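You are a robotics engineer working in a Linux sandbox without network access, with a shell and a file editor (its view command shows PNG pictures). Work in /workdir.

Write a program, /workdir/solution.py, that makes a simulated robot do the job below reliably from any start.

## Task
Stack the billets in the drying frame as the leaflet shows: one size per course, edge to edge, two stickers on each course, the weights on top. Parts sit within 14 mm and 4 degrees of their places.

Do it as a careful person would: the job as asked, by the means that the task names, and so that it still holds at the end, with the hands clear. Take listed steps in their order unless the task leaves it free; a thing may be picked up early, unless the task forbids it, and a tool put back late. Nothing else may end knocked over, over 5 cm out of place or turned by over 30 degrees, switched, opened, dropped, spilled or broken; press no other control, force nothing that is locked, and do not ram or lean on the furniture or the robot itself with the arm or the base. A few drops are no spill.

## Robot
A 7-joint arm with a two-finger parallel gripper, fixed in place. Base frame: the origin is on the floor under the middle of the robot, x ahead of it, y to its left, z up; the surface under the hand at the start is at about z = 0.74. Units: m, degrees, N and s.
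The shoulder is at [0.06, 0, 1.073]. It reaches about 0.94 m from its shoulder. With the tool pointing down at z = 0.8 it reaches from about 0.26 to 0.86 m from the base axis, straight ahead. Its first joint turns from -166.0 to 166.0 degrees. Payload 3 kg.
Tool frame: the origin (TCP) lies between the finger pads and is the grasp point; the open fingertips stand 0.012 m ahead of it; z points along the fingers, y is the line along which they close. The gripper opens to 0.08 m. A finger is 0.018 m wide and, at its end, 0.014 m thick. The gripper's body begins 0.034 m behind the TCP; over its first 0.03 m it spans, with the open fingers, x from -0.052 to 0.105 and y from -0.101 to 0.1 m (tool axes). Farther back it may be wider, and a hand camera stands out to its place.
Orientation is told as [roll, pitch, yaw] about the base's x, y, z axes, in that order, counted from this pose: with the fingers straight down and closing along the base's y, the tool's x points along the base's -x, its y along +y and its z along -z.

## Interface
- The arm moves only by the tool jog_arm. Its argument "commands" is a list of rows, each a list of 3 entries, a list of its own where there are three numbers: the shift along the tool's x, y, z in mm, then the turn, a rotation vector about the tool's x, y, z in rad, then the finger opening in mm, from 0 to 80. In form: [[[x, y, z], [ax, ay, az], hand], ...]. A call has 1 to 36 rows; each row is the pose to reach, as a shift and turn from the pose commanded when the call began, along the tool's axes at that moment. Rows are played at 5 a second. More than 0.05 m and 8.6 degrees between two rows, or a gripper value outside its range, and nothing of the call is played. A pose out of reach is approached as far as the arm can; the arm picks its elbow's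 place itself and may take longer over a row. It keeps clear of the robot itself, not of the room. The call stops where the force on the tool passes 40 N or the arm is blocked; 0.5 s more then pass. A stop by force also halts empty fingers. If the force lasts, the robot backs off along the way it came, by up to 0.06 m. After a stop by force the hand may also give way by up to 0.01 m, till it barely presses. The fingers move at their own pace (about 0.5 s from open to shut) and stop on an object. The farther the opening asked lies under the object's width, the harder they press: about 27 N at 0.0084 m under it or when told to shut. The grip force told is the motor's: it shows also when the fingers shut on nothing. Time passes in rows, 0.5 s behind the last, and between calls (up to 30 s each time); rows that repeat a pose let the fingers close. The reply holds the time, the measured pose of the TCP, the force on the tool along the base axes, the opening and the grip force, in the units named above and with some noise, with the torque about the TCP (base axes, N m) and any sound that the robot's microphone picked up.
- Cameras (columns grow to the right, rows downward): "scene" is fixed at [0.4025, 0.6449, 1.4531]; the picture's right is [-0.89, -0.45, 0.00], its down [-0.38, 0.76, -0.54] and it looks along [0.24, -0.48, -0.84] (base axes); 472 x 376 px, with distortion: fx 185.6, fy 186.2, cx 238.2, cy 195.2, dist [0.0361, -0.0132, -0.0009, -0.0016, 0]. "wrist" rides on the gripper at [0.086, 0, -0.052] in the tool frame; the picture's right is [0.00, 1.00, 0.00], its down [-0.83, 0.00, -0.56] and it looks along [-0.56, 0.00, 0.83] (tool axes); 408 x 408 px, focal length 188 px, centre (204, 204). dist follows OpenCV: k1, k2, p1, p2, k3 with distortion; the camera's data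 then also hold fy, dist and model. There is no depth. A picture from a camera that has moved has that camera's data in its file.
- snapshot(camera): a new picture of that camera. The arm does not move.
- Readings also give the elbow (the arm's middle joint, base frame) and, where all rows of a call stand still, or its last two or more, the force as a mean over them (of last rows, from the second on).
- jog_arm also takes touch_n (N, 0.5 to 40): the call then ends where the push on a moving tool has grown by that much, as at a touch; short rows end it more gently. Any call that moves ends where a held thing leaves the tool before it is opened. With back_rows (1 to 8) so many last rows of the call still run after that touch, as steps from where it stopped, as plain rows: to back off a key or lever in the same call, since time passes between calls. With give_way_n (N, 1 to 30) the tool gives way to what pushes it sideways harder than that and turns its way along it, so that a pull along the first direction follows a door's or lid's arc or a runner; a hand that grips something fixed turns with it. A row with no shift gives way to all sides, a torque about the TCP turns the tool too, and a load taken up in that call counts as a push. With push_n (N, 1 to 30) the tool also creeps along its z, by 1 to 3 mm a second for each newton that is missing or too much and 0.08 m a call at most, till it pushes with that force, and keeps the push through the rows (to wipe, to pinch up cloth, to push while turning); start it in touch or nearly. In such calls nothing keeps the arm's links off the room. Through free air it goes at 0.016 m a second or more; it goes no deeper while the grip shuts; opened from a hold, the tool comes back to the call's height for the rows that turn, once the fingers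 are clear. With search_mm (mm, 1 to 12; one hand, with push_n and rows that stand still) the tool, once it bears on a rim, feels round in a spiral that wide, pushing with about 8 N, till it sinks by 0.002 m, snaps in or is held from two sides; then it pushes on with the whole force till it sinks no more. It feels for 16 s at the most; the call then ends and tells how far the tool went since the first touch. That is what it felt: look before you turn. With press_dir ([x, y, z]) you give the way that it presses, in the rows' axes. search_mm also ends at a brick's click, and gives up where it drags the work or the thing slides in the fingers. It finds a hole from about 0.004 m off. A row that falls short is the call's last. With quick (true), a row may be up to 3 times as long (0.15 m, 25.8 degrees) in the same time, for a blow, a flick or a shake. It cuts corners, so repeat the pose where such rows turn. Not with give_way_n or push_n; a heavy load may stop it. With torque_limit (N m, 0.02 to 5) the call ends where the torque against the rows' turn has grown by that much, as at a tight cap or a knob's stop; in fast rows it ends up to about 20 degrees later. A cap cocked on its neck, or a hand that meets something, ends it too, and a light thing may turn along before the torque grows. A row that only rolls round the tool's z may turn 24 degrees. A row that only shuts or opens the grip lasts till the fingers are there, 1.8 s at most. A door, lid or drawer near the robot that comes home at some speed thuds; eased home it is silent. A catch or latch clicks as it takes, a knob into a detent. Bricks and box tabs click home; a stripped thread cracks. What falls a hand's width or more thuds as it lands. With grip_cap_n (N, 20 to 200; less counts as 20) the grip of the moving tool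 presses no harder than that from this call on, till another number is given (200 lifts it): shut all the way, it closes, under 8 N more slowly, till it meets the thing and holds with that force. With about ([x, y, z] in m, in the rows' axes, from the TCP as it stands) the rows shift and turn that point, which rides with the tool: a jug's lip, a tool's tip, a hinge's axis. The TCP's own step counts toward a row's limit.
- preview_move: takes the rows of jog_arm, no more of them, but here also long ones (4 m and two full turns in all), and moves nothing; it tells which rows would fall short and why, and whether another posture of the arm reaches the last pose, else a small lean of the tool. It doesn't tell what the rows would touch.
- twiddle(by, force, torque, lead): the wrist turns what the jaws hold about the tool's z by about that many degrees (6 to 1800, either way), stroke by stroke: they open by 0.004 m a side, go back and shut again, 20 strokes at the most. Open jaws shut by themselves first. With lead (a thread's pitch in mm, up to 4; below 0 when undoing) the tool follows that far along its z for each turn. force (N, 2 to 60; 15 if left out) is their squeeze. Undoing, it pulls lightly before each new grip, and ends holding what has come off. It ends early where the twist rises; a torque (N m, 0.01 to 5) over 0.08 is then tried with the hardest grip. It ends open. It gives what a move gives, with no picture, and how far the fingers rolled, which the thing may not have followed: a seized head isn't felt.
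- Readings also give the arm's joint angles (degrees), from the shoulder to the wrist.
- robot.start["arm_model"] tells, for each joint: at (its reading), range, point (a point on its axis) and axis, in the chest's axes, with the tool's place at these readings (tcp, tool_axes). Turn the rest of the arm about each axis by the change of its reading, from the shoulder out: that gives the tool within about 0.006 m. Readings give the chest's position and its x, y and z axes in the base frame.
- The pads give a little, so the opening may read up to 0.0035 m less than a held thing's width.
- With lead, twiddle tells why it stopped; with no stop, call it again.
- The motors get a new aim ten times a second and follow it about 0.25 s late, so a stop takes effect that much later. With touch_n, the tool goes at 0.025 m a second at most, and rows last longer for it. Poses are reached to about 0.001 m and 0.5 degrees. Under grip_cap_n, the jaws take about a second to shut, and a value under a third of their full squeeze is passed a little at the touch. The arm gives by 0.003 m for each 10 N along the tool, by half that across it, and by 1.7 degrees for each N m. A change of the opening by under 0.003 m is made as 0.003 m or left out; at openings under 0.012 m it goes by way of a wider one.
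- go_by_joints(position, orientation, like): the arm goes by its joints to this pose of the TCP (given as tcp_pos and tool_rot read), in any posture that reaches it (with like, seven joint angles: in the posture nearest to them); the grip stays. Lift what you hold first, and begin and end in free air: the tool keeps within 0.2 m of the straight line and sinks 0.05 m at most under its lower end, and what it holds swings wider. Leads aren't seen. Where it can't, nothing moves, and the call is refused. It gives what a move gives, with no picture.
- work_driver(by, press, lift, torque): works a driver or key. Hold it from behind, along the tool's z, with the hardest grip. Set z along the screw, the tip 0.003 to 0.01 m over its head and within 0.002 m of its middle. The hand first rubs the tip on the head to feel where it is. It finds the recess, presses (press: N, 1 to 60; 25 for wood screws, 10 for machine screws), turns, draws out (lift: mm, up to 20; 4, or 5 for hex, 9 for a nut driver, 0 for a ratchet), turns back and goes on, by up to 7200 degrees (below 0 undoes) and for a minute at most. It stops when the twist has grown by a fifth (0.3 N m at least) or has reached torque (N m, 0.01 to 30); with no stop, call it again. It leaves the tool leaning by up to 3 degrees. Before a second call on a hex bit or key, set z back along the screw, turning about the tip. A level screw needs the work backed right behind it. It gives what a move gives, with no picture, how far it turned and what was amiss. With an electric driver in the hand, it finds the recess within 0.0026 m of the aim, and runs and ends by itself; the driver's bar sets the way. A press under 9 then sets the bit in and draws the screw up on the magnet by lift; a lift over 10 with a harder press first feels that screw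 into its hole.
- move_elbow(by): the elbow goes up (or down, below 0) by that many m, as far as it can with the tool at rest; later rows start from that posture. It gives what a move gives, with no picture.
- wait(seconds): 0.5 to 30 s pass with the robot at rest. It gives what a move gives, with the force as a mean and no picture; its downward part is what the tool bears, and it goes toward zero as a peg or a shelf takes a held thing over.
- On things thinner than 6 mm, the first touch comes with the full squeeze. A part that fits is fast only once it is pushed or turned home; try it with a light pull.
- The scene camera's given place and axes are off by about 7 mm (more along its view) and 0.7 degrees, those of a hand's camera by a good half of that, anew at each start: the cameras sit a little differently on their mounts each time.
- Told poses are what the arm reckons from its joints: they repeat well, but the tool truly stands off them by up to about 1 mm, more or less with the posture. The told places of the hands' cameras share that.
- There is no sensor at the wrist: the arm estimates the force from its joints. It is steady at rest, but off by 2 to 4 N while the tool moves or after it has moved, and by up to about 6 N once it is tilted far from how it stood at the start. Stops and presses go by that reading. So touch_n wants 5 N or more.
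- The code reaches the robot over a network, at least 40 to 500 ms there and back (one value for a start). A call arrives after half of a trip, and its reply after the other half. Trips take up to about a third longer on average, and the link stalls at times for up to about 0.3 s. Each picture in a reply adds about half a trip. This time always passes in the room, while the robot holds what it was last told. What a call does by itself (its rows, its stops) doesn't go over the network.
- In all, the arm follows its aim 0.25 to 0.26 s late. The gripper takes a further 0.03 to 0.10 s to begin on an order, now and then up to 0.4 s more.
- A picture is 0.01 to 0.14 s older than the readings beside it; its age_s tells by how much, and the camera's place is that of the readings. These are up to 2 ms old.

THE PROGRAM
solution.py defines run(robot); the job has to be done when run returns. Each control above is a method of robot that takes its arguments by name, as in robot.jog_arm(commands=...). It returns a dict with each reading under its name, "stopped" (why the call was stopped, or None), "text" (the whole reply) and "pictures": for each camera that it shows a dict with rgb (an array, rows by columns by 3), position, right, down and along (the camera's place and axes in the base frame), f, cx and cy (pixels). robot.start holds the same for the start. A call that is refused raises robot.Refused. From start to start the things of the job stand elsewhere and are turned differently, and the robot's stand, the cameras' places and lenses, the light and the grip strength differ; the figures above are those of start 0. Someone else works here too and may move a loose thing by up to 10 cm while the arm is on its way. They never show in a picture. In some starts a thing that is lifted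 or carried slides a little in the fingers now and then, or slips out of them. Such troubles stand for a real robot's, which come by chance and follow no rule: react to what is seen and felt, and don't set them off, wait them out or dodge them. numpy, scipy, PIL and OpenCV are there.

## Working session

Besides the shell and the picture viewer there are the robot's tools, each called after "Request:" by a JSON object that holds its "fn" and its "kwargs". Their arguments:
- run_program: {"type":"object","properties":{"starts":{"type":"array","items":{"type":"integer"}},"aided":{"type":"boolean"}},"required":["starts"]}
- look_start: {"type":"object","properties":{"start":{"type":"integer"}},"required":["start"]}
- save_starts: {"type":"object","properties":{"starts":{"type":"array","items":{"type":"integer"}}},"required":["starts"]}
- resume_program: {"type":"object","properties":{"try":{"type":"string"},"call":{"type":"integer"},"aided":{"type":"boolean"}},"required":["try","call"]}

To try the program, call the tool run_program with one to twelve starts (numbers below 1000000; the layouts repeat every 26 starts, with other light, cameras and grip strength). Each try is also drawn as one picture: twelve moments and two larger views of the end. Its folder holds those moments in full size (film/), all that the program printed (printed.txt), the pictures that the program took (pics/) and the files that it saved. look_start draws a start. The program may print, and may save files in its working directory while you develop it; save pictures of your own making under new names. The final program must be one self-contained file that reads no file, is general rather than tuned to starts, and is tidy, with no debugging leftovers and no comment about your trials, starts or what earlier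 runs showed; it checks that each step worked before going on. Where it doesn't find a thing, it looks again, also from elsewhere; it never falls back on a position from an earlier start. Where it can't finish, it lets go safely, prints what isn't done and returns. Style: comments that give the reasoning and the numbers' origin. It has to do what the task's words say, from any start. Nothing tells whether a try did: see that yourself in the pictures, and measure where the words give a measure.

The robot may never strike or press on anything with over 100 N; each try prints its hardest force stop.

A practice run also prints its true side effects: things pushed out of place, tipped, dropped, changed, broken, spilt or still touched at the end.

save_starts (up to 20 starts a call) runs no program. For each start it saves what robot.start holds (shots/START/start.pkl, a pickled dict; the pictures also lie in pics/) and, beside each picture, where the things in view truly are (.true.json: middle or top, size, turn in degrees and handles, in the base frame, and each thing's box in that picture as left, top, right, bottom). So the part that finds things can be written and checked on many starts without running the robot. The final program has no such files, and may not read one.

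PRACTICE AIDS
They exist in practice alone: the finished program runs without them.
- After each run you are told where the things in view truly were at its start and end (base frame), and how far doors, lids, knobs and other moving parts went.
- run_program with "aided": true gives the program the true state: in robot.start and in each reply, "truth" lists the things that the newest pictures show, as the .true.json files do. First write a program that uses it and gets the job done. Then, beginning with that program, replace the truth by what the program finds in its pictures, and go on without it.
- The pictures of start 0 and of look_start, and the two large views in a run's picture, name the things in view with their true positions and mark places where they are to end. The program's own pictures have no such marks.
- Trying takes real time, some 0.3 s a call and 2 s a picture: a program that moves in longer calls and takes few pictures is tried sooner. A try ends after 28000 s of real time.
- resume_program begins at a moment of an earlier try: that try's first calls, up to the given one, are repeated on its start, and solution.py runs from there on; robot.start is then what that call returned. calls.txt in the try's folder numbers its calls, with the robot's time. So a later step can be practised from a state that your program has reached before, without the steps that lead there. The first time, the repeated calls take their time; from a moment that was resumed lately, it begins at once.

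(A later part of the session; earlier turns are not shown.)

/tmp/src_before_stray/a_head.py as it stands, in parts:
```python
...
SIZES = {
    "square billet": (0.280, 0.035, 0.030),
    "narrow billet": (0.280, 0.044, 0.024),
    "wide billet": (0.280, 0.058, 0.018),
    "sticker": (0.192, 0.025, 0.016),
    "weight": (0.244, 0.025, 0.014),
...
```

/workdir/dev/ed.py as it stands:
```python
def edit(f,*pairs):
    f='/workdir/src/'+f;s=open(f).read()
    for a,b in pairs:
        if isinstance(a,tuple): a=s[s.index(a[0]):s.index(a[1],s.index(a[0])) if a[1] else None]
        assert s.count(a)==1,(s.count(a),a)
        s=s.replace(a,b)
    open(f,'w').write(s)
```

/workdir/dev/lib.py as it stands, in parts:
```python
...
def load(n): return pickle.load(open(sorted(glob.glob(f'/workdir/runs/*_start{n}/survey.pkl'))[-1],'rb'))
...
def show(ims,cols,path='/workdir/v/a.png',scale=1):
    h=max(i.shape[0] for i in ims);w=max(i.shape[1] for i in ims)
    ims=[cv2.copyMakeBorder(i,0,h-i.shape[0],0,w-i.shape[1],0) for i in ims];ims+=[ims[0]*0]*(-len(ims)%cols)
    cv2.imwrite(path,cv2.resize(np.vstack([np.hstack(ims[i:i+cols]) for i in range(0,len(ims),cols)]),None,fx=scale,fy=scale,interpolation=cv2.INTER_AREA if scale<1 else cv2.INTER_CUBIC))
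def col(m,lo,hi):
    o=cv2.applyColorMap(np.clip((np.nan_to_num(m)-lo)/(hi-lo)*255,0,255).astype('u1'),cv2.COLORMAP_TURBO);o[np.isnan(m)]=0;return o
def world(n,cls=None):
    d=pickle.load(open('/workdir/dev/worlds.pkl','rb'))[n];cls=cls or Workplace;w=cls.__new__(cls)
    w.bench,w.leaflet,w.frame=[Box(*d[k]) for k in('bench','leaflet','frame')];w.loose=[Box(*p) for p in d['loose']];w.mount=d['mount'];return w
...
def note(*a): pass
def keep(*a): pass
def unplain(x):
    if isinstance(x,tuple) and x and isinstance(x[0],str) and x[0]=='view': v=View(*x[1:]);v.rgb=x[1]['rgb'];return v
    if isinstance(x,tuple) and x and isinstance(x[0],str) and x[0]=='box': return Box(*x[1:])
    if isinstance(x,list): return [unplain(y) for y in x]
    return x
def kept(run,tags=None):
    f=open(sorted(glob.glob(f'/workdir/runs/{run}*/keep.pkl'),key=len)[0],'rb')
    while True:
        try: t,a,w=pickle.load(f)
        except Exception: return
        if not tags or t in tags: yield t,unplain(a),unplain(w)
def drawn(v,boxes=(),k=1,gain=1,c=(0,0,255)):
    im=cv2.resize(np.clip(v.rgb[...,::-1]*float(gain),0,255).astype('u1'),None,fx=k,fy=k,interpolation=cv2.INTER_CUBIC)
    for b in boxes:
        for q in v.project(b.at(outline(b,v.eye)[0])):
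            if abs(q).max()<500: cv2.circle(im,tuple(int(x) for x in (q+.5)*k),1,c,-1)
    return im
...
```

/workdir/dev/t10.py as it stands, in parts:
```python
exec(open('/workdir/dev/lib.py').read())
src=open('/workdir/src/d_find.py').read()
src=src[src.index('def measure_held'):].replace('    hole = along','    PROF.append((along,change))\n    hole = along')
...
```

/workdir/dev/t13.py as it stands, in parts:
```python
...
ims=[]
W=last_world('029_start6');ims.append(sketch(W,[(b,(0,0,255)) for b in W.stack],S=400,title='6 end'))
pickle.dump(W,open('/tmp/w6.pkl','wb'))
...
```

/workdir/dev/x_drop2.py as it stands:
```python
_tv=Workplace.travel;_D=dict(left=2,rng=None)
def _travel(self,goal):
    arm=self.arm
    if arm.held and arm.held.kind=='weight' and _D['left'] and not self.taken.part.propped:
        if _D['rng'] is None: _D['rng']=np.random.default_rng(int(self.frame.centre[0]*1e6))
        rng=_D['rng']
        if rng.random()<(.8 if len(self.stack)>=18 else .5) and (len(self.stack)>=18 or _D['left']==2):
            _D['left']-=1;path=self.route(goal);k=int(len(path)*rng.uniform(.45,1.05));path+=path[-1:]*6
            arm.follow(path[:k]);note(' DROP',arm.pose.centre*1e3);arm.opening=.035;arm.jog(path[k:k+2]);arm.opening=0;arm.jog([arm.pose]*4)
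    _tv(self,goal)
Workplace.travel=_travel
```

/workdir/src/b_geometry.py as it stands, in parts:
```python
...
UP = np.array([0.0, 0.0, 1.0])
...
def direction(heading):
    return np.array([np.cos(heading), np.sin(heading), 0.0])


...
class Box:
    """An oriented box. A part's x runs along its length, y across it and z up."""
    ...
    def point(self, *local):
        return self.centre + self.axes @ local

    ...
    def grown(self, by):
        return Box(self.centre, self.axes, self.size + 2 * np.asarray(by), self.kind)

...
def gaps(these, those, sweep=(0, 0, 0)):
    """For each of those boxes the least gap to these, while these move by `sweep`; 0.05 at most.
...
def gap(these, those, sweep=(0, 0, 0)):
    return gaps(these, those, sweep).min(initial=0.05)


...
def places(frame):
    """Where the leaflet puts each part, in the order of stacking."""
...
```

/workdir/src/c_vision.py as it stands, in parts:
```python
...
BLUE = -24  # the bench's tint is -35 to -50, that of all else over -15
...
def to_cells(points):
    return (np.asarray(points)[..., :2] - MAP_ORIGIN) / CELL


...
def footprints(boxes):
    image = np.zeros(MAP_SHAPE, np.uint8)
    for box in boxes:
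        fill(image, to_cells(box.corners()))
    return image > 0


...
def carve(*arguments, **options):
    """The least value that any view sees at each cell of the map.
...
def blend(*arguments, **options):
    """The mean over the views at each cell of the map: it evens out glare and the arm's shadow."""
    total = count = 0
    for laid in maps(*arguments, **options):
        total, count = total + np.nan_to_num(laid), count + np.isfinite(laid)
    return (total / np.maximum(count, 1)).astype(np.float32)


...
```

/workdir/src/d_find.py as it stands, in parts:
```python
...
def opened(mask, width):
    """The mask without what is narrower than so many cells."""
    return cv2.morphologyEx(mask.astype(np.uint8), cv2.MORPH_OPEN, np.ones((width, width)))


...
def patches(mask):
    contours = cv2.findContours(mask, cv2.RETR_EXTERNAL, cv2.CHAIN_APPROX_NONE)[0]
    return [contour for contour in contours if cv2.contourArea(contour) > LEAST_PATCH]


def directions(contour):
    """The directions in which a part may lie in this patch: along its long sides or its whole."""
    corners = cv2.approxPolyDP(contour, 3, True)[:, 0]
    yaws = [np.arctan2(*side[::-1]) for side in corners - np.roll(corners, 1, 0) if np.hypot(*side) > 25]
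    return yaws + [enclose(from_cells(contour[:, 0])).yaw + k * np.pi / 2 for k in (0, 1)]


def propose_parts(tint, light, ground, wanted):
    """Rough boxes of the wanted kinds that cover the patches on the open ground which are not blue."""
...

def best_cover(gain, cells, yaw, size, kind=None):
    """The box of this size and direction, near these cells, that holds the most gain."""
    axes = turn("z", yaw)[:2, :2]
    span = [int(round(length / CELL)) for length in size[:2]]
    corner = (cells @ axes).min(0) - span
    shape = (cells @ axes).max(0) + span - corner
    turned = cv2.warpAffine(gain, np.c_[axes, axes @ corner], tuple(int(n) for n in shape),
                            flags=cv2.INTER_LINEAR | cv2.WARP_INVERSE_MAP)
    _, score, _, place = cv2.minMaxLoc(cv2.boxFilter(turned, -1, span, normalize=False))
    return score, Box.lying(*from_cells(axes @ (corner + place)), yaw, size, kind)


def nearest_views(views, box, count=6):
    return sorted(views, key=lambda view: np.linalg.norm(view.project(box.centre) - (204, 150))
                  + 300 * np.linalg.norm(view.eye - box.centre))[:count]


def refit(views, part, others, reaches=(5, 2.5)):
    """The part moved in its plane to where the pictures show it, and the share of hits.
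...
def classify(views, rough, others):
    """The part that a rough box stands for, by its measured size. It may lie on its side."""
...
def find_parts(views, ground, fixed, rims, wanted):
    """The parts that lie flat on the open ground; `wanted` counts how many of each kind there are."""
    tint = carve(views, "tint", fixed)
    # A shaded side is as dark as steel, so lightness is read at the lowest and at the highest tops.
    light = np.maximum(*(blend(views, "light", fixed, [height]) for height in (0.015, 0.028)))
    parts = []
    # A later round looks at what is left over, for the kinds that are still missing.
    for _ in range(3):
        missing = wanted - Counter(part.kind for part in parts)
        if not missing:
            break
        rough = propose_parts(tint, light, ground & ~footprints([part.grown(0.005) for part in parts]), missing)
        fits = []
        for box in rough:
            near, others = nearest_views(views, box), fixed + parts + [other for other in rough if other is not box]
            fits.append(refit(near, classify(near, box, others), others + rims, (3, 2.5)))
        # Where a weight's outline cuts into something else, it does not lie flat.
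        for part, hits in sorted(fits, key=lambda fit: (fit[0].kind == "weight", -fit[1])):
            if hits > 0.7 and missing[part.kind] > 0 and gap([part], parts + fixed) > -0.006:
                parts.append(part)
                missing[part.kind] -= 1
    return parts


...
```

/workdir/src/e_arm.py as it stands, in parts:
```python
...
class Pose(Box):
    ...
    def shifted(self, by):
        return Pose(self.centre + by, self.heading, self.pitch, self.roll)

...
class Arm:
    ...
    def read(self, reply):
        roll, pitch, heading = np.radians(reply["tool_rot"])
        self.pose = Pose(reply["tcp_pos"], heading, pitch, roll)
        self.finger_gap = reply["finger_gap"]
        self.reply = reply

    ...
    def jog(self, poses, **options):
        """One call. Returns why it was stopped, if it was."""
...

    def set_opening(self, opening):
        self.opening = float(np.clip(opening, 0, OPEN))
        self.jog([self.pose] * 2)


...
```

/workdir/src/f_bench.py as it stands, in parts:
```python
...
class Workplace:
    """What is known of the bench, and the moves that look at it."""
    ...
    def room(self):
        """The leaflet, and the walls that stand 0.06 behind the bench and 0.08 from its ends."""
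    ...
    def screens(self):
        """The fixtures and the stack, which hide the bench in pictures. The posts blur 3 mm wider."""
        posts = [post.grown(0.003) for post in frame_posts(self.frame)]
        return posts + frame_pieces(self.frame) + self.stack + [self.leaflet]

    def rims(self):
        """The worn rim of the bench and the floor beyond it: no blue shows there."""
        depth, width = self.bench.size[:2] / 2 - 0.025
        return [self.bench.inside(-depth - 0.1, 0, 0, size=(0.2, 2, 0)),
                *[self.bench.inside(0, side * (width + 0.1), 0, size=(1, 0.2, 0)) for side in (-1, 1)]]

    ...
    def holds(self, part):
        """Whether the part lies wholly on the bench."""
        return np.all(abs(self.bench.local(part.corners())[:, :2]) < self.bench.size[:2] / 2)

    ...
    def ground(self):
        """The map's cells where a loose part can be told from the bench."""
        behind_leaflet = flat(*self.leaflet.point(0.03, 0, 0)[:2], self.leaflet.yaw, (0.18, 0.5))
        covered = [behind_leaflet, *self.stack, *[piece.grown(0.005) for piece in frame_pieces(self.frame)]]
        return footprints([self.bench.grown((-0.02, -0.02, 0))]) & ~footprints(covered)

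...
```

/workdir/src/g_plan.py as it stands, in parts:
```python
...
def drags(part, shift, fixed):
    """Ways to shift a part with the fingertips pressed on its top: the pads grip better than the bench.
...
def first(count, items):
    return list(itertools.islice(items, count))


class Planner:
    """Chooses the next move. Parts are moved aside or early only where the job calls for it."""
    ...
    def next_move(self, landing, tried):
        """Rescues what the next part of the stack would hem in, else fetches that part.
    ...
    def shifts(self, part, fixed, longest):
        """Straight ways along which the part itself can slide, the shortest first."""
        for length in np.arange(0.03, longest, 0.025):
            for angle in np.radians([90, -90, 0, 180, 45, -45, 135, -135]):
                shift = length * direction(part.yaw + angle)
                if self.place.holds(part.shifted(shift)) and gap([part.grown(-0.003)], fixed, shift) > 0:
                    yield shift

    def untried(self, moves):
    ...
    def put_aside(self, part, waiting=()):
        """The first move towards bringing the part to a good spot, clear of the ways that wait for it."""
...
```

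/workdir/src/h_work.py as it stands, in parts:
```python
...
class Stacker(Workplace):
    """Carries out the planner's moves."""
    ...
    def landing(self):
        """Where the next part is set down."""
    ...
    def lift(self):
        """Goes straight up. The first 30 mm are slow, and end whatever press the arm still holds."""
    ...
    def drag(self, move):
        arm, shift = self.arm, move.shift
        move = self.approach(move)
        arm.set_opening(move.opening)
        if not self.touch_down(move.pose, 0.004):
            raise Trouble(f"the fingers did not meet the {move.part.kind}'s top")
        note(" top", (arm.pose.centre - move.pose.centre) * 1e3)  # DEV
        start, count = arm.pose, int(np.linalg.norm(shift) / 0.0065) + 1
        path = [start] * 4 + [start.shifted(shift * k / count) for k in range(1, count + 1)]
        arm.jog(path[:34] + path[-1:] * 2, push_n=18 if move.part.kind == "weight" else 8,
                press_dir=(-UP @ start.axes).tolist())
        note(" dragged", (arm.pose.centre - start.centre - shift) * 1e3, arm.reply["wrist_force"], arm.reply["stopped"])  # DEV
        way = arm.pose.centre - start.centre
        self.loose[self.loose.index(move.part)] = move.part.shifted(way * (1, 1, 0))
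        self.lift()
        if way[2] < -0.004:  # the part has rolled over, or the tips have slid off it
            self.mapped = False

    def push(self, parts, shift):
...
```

```bash
cd /workdir && cat > /tmp/e.py <<'EOF'
exec(open('/workdir/dev/ed.py').read())
edit('e_arm.py',
('''    def set_opening(self, opening):''','''    def bear_down(self, force):
        """Presses on what the tool touches. At its stiffest the arm gives 0.3 mm a newton, so no step goes too far."""
        for _ in range(8):
            missing = force - self.reply["wrist_force"][2]
            if abs(missing) < 2:
                break
            self.jog([self.pose.shifted(-0.0003 * missing * UP)] * 2)

    def set_opening(self, opening):'''))
edit('h_work.py',
(('''        start, count = arm.pose, int(np.linalg.norm(shift) / 0.0065) + 1''','''        note(" dragged"'''),
'''        # The arm's stiffness changes with its reach, so the press is renewed every 40 mm.
        start, legs = arm.pose, int(np.linalg.norm(shift) / 0.04) + 1
        for _ in range(legs):
            arm.bear_down(18 if move.part.kind == "weight" else 9)
            note(" p", arm.reply["wrist_force"][2])  # DEV
            stopped = arm.jog([arm.pose.shifted(shift / legs * k / 6) for k in range(1, 7)])
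            sunk = arm.pose.centre[2] < start.centre[2] - 0.004  # the part has rolled, or the tips slid off it
            if stopped or sunk:
                self.mapped = False
                break
'''),
('''        way = arm.pose.centre - start.centre
        self.loose[self.loose.index(move.part)] = move.part.shifted(way * (1, 1, 0))
        self.lift()
        if way[2] < -0.004:  # the part has rolled over, or the tips have slid off it
            self.mapped = False
''','''        self.loose[self.loose.index(move.part)] = move.part.shifted((arm.pose.centre - start.centre) * (1, 1, 0))
        self.lift()
'''))
EOF
python /tmp/e.py; cat > dev/t40.py <<'EOF'
exec(open('/workdir/dev/lib.py').read())
I=[]
for r,ks in [('039_start0',(1,-1)),('039_start8',(-1,))]:
  K=list(kept(r,['resurvey']))
  for k in ks:
    t,(V,b,stack),(frame,bench,leaf,loose)=K[k]
    x=Box((.465,.286,.752) if r[-1]=='0' else (.535,.135,.824),np.eye(3),(0,0,0))
    I+=[drawn(v,[p for p in loose if p.kind=='weight'],1,1.2) for v in nearest_views(V,x)[:2]]
    print(r,len(stack),[(p.kind,np.round(p.centre*1e3)) for p in loose if p.kind=='weight'])
show(I,3)
EOF
python dev/t40.py
```

```text
bash:  9482 Killed                     python dev/t40.py
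```

View /workdir/v/a.png

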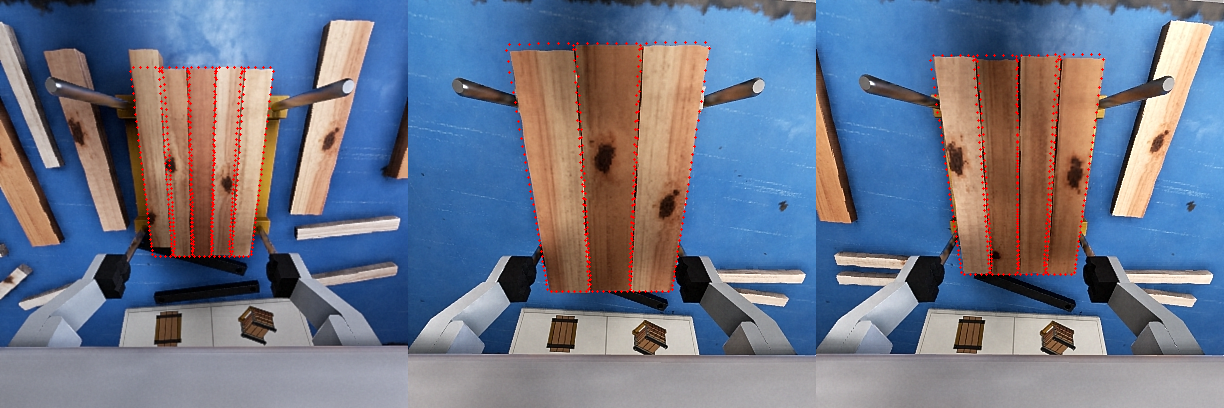

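```bash
cd /workdir && cat >> dev/lib.py <<'EOF'
def nth(run,tag,k):
    f=open(f'/workdir/runs/{run}/keep.pkl','rb');P=[]
    while True:
        p=f.tell()
        try: t,a,w=pickle.load(f)
        except Exception: break
        if t==tag: P.append(p)
    f.seek(P[k]);t,a,w=pickle.load(f);return t,unplain(a),unplain(w)
EOF
sed -i "/K=list(kept/d; s/=K\[k\]/=nth(r,'resurvey',k)/" dev/t40.py && python dev/t40.py
```

```text
039_start0 2 [('weight', array([ 419., -217.,  747.]))]
039_start0 19 []
039_start8 19 []
```

View /workdir/v/a.png

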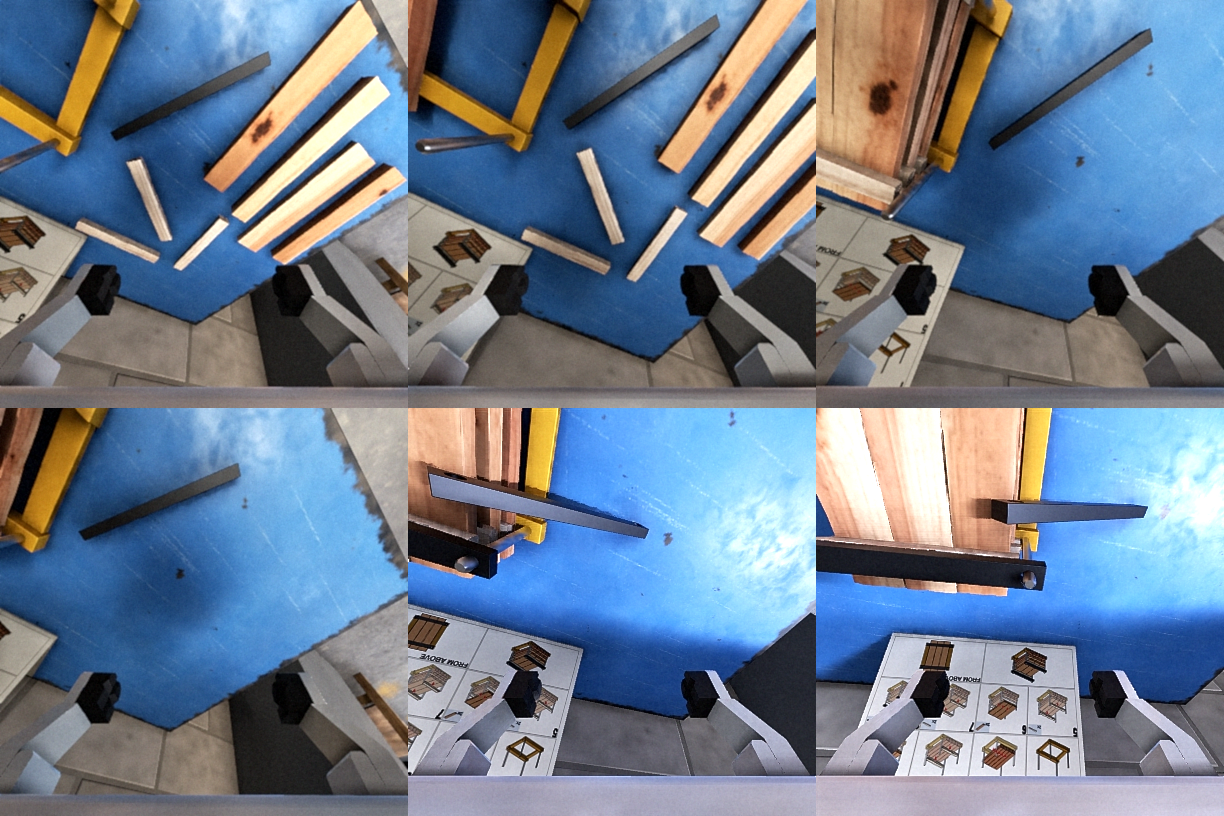

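```bash
cd /workdir && cat > dev/t41.py <<'EOF'
exec(open('/workdir/dev/lib.py').read())
I=[]
for r,k in [('039_start0',1),('039_start0',-1),('039_start0',-3)]:
    t,(V,b,stack),(frame,bench,leaf,loose)=nth(r,'resurvey',k)
    w=Workplace.__new__(Workplace);w.frame,w.bench,w.leaflet,w.stack=frame,bench,leaf,stack
    fixed=w.screens();tint=carve(V,'tint',fixed);light=np.maximum(*(blend(V,"light",fixed,[h]) for h in (.015,.028)))
    g=w.ground()&np.isfinite(tint);over=np.nan_to_num(tint-np.median(tint[g&(tint<BLUE)]))
    c=to_cells(np.array([.465,.286])).astype(int);s=np.s_[c[1]-70:c[1]+70,c[0]-70:c[0]+70]
    I+=[col(over[s],0,50),col(light[s],0,1),col(opened(g&(over>17)&(light<.78),5)[s].astype(float),0,1),col(opened(g&(over>17)&(light<.78),3)[s].astype(float),0,1)]
    R=propose_parts(tint,light,w.ground(),Counter(weight=2));print([np.round(x.centre*1e3) for x in R])
    for box in R:
        near=nearest_views(V,box);p=classify(near,box,fixed);print(np.round(p.centre*1e3),p.size,refit(near,p,fixed+w.rims(),(3,2.5))[1])
    print([np.round(x.centre*1e3) for x in find_parts(V,w.ground(),fixed,w.rims(),Counter(weight=2))])
    del V
show(I,4,scale=2)
EOF
python dev/t41.py
```

```text
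[array([ 416., -218.,  747.])]
[ 419. -217.  747.] [0.244 0.025 0.014] 1.0
[array([ 419., -217.,  747.])]
[]
[]
[]
[]
```

View /workdir/v/a.png

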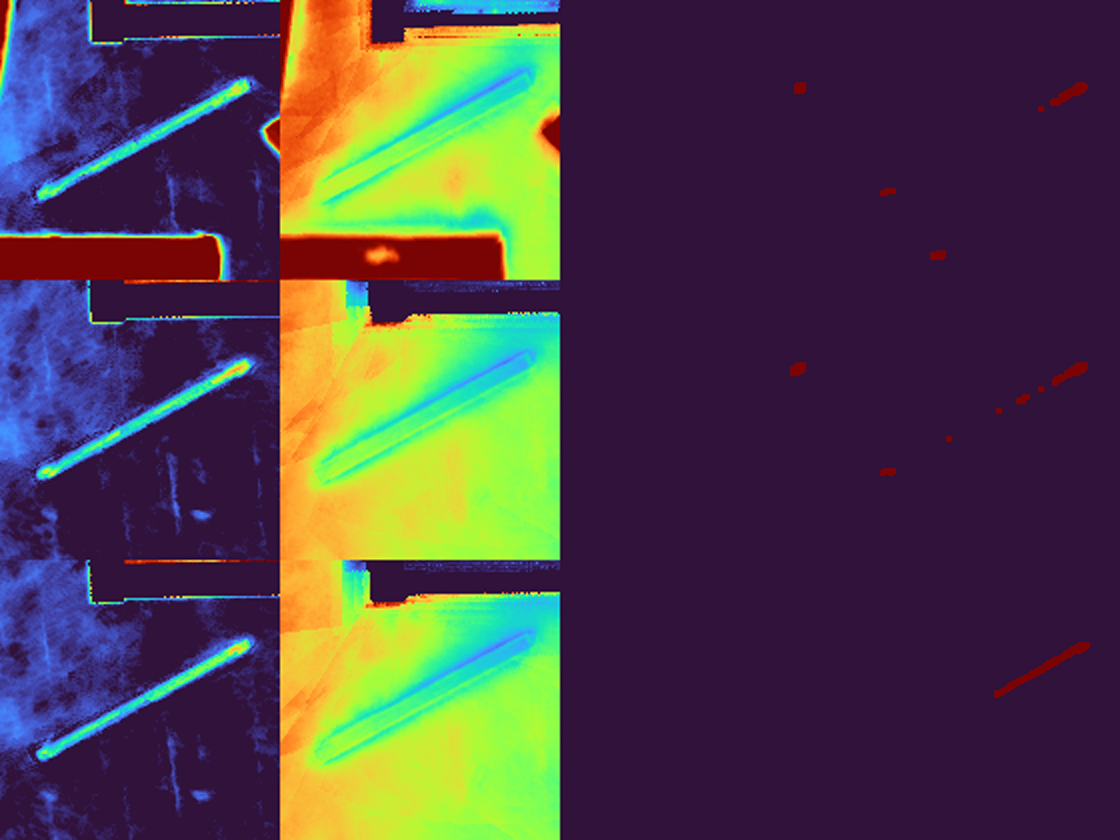

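```bash
cd /workdir && cat > /tmp/e.py <<'EOF'
exec(open('/workdir/dev/ed.py').read())
edit('d_find.py',
('''def best_cover(gain, cells''','''def propose_on_side(tint, ground):
    """Rough boxes for a weight on its side. It leaves only a ridge in the tint, 10 mm wide and 15 high."""
    ridge = cv2.morphologyEx(np.nan_to_num(tint), cv2.MORPH_TOPHAT, np.ones((13, 13))) * ground
    length, width, height = SIZES["weight"]
    return [max((best_cover(ridge, contour[:, 0], yaw, (length, height, width), "weight")
                 for yaw in directions(contour)), key=lambda cover: cover[0])[1]
            for contour in patches(opened(ridge > 9, 3))]


def best_cover(gain, cells'''),
('''    for _ in range(3):
        missing = wanted - Counter(part.kind for part in parts)
        if not missing:
            break
        rough = propose_parts(tint, light, ground & ~footprints([part.grown(0.005) for part in parts]), missing)
        fits = []
''','''    for rounds_left in (3, 2, 1, 0):
        missing = wanted - Counter(part.kind for part in parts)
        if not missing:
            break
        rest = ground & ~footprints([part.grown(0.005) for part in parts])
        rough = propose_parts(tint, light, rest, missing) if rounds_left else propose_on_side(tint, rest)
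        fits = []
'''))
EOF
python /tmp/e.py; cat > dev/t41.py <<'EOF'
exec(open('/workdir/dev/lib.py').read())
for r,k in [('039_start0',1),('039_start0',3),('039_start0',-1),('039_start0',-3),('039_start0',-6),('039_start8',-1),('038_start8',1),('037_start9',1),('037_start5',0),('037_start1',2)]:
    t,(V,b,stack),(frame,bench,leaf,loose)=nth(r,'resurvey',k)
    w=Stacker.__new__(Stacker);w.frame,w.bench,w.leaflet,w.stack=frame,bench,leaf,stack
    wanted=Counter(p.kind for p in places(frame)[len(stack):]);t0=time.time()
    P=find_parts(V,w.ground(),w.screens(),w.rims(),wanted);w.loose=P
    print(r,k,dict(wanted-Counter(p.kind for p in P)),[(np.round(x.centre*1e3),x.size[1]) for x in P if x.kind=='weight' or x.on_side],round(time.time()-t0))
    if any(p.on_side for p in P):
        m=Planner(w).next_move(w.landing(),[]);print('  ',m.action,m.part.size,np.round(m.shift*1e3),np.degrees(m.pose.pitch))
    del V
EOF
python dev/t41.py; OMP_NUM_THREADS=1 python dev/regress.py 2>&1 | tail -30
```

```text
039_start0 1 {} [(array([ 419., -217.,  747.]), np.float64(0.025)), (array([466., 285., 752.]), np.float64(0.014))] 6
   drag [0.244 0.014 0.025] [-14. -26.   0.] 12.000000000000002
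039_start0 3 {} [(array([ 421., -218.,  747.]), np.float64(0.025)), (array([466., 285., 752.]), np.float64(0.014))] 4
   drag [0.244 0.014 0.025] [-14. -26.   0.] 12.000000000000002
039_start0 -1 {} [(array([466., 284., 752.]), np.float64(0.014))] 2
   drag [0.244 0.014 0.025] [-14. -26.   0.] 12.000000000000002
039_start0 -3 {} [(array([466., 285., 752.]), np.float64(0.014))] 2
   drag [0.244 0.014 0.025] [-14. -26.   0.] 12.000000000000002
039_start0 -6 {} [(array([466., 285., 752.]), np.float64(0.014))] 2
   drag [0.244 0.014 0.025] [14. 26.  0.] 12.000000000000002
039_start8 -1 {'weight': 1} [] 3
038_start8 1 {'weight': 1} [(array([774., -32., 747.]), np.float64(0.025))] 7
037_start9 1 {'weight': 2} [] 9
037_start5 0 {'weight': 1} [(array([ 598., -476.,  747.]), np.float64(0.025))] 9
037_start1 2 {'weight': 2} [] 6
(7, {}, {}, [('sticker', array([0.825, 0.393]))])
(('019_start1', 1), {}, {}, [('weight', array([ 0.717, -0.177]))])
(('019_start1', 3), {}, {}, [('weight', array([ 0.717, -0.177]))])
(('029_start4', 0), {}, {}, [('weight', array([0.476, 0.609]))])
(('033_start32', 1), {'sticker': 1}, {}, [])
(('033_start42', 0), {}, {}, [('narrow billet', array([0.445, 0.637])), ('square billet', array([0.5  , 0.485]))])
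(('036_start52', 0), {}, {}, [('weight', array([0.371, 0.419]))])
(('036_start52', 1), {}, {}, [('weight', array([0.371, 0.419]))])
(('036_start52', 2), {}, {}, [('weight', array([0.371, 0.419]))])
(('036_start52', 3), {}, {}, [('weight', array([0.371, 0.419]))])
(('036_start52', 4), {}, {}, [('weight', array([0.371, 0.419]))])
```

```bash
cd /workdir && cat dev/regress.py; cat > /tmp/t.py <<'EOF'
exec(open('/workdir/dev/lib.py').read())
t,(V,b,stack),(frame,bench,leaf,loose)=nth('033_start32','resurvey',1)
w=Stacker.__new__(Stacker);w.frame,w.bench,w.leaflet,w.stack=frame,bench,leaf,stack
wanted=Counter(p.kind for p in places(frame)[len(stack):])
P=find_parts(V,w.ground(),w.screens(),w.rims(),wanted)
for x in loose:
    if min(np.linalg.norm(x.centre-p.centre) for p in P)>.006:
        print(x.kind,x.centre,gaps([x],P+w.screens()).round(4));show([drawn(v,[x],1,1.2) for v in nearest_views(V,x)[:3]],3)
EOF
python /tmp/t.py
```

```text
exec(open('/workdir/dev/lib.py').read())
from multiprocessing import Pool
def case(a):
    if isinstance(a,int):
        w=world(a);w.stack=[];V=[View(y['pic'],.08,w.mount) for y in load(a)];ref=w.loose
    else:
        t,(V,ref,stack),(frame,bench,leaflet,loose)=first(a[1]+1,kept(a[0],['resurvey']))[-1]
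        w=Workplace.__new__(Workplace);w.frame,w.bench,w.leaflet,w.stack=frame,bench,leaflet,stack;ref=list(ref)+list(loose)
    fixed = [post.grown(0.003) for post in frame_posts(w.frame)] + frame_pieces(w.frame) + [w.leaflet] + w.stack
    wanted = Counter(part.kind for part in places(w.frame)[len(w.stack):])
    P=find_parts(V,w.ground()&~footprints(w.stack),fixed,w.rims(),wanted);got=Counter(p.kind for p in P)
    far=[(p.kind,p.centre[:2].round(3)) for p in P if min([np.linalg.norm(p.centre-q.centre) for q in ref]+[1])>.005]
    return (a,dict(wanted-got),dict(got-wanted),far)
if __name__=='__main__':
    C=list(range(26))+[('019_start1',k) for k in (0,1,3)]+[('019_start7',0),('019_start10',0),('018_start0',0)]+[(d.split('/')[-1],k) for d in sorted(glob.glob('/workdir/runs/029_*')+glob.glob('/workdir/runs/03[36]_*')) for k,_ in enumerate(kept(d.split('/')[-1],['resurvey']))]
    with Pool(2) as p:
        for r in p.imap(case,C[int(sys.argv[1]) if len(sys.argv)>1 else 0:]):
            if any(r[1:]): print(r)
sticker [0.81641743 0.42352009 0.748     ] [ 0.05    0.05    0.05    0.05    0.05    0.05    0.05    0.05    0.05
  0.05    0.05    0.05    0.05    0.05    0.05    0.05    0.05    0.05
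  0.0031  0.05    0.05    0.05    0.05    0.05    0.05    0.05    0.05
 -0.0091]
```

View /workdir/v/a.png

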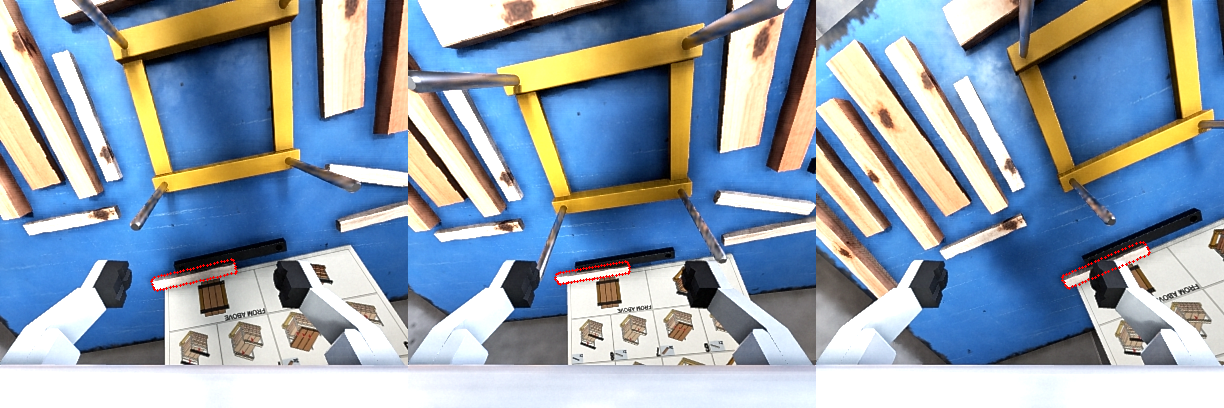

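```bash
cd /workdir && cat > /tmp/t.py <<'EOF'
exec(open('/workdir/dev/lib.py').read())
def rep(n,loose,leaf):
    print(n,np.round(leaf.point(-.15,0,0)*1e3),round(np.degrees(leaf.yaw),1),[(x.kind,np.round(x.centre*1e3),round(np.degrees(x.yaw),1),round(gap([x],[leaf])*1e3,1)) for x in loose if gap([x],[leaf])<.012])
for n in range(26):
    w=world(n)
    if gap(w.loose,[w.leaflet])<.004: rep(n,w.loose,w.leaflet)
for r in ('033_start32','036_start58','029_start6'):
    t,a,(frame,bench,leaf,loose)=nth(r,'locate',0);rep(r,loose,leaf)
for k in (0,1,2):
    try: t,a,(frame,bench,leaf,loose)=nth('033_start32','resurvey',k);rep(k,loose,leaf)
    except IndexError: pass
EOF
python /tmp/t.py; sed -E 's/ frame \(.*//' runs/033_start32/log.txt | cut -c1-200 | head -14; grep -o '"name": "short sticker", "centre": [^]]*\][^}]*' shots/6/pics/*scene*.true.json 2>/dev/null| cut -c1-200
```

```text
033_start32 [726. 522. 740.] 45.3 []
036_start58 [725. 524. 740.] 45.3 []
029_start6 [725. 523. 740.] 45.2 []
0 [726. 522. 740.] 45.3 []
1 [726. 522. 740.] 45.3 [('sticker', array([816., 424., 748.]), np.float64(-43.0), np.float64(-9.1))]
 frame 0.93
survey {} ()
0 carry wei (645 415) 7 t80 see (0.17 -0.65) -0.01 0.94 see (0.89 -0.08) 0.01 1.0 grip 24.8 25.7
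TROUBLE the part slipped out of the fingers (645.8 415.9 785.1) (-0.10 -0.40 0.80) 122.8 () frame 0.93
survey {} ((weight (645.4 415.9) 14.0))
0 carry wei (645 415) -7 t197 see (-0.69 -0.93) -0.02 0.90 see (-0.21 -0.37) 0.06 1.0 grip 24.8 26.0 down (0.14 0.02 -0.26)
0 drag wei (704 436) 0 t254 see (0.08 -1.0) 0.11 1.0 see (0.26 0.34) -0.06 1.0 top (0.28 0.06 0.70) dragged (3.7 3.8 0.10) (5.1 4.1 18.2) None
0 carry wei (687 419) 0 t289 see (0.45 3.3) -0.25 0.88 see (-0.91 -0.65) 0.10 1.0 grip 24.8 26.0
TROUBLE the part slipped out of the fingers (685.4 416.7 898.4) (-0.80 -1.9 -0.50) 314.8 () frame 0.93
survey {} ((weight (731.9 463.8) 14.0) (sticker (816.4 423.5) 16.0))
0 stack squ (285 454) 0 t393 see (0.14 0.30) 0.10 1.0 see (-1.9 -0.38) 0.02 1.0 grip 34.8 26.8 T (2 1 0) 0 down (0.77 0.37 -0.40)
1 stack squ (131 525) 0 t454 see (0.06 0.08) 0.02 1.0 see (0.15 -0.39) 0.07 1.0 grip 34.8 25.7 T (0 1 -4) 0 down (-0.00 -0.25 3.4) push 0.31 0.89 False
2 carry nar (405 140) 22 t529 see (-0.18 0.40) 0.06 1.0 see (1.1 0.32) 0.03 1.0 grip 43.7 25.8 down (0.36 0.37 -0.03)
2 stack squ (641 67) 0 t573 see (0.32 0.02) 0.01 1.0 see (-0.00 -0.06) -0.10 1.0 grip 34.8 26.1 T (0 1 0) 0 down (0.39 0.61 0.30) push 0.11 0.77 False
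"name": "short sticker", "centre": [0.446, 0.599, 0.748], "size": [0.025, 0.192, 0.016], "yaw": 25.0, "tilt": 0, "foot_top_z": [0.74, 0.756], "box": [185, 221, 246, 250]
"name": "short sticker", "centre": [0.626, 0.125, 0.748], "size": [0.025, 0.192, 0.016], "yaw": -46.0, "tilt": 0, "foot_top_z": [0.74, 0.756], "box": [63, 144, 89, 200]
"name": "short sticker", "centre": [0.283, 0.78, 0.748], "size": [0.025, 0.192, 0.016], "yaw": -121.0, "tilt": 0, "foot_top_z": [0.74, 0.756], "box": [262, 228, 325, 251]
"name": "short sticker", "centre": [0.819, 0.149, 0.748], "size": [0.025, 0.192, 0.016], "yaw": 42.0, "tilt": 0, "foot_top_z": [0.74, 0.756], "box": [-8, 212, 60, 224]
```

```bash
cd /workdir && cat > /tmp/e.py <<'EOF'
exec(open('/workdir/dev/ed.py').read())
edit('d_find.py',
('''            if hits > 0.7 and missing[part.kind] > 0 and gap([part], parts + fixed) > -0.006:
''','''            lies_flat = part.kind != "weight" or gap([part], parts + fixed) > -0.006
            if hits > 0.7 and missing[part.kind] > 0 and lies_flat:
'''))
edit('g_plan.py',
('''        """Straight ways along which the part itself can slide, the shortest first."""
''','''        """Straight ways along which the part itself can slide, the shortest first.

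        The first 12 mm go unchecked, for a part may have been knocked that far under the leaflet.
        """
'''),
('''                shift = length * direction(part.yaw + angle)
                if self.place.holds(part.shifted(shift)) and gap([part.grown(-0.003)], fixed, shift) > 0:
                    yield shift
''','''                way = direction(part.yaw + angle)
                end = part.shifted(length * way)
                if self.place.holds(end) and gap([end.grown(-0.003)], fixed, (0.012 - length) * way) > 0:
                    yield length * way
'''))
EOF
python /tmp/e.py; cat > /tmp/t.py <<'EOF'
exec(open('/workdir/dev/lib.py').read())
t,(V,b,stack),(frame,bench,leaf,loose)=nth('033_start32','resurvey',1)
w=Stacker.__new__(Stacker);w.frame,w.bench,w.leaflet,w.stack,w.loose=frame,bench,leaf,stack,loose
s=[p for p in loose if gap([p],[leaf])<0][0];w.loose=[s];P=Planner(w);m=P.put_aside(s);print(m and (m.action,m.shift,m.pose.pitch))
EOF
python /tmp/t.py; sed -i "s/_D=dict(left=2/_D=dict(left=2/" dev/x_drop2.py; cat dev/devtools.py dev/x_drop2.py > /tmp/extra.py && python dev/build.py /tmp/extra.py
```

```text
None
```

```bash
cd /workdir && cat >> /tmp/t.py <<'EOF'
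S=list(P.shifts(s,P.now,.2));print(len(S),[len(list(drags(s,x,P.now))) for x in S[:6]],[len(list(drags(s,x,[frame]))) for x in S[:6]])
for d in drags(s,S[0],[frame]): print(np.round(np.degrees(d.pose.pitch)),d.opening,np.round(d.room(P.now).min()*1e3,1),d.room(P.now).argmin())
EOF
python /tmp/t.py
```

```text
None
21 [0, 0, 0, 0, 0, 0] [2, 2, 3, 2, 1, 3]
-28.0 0.08 -13.2 6
38.0 0.08 -17.5 6
```

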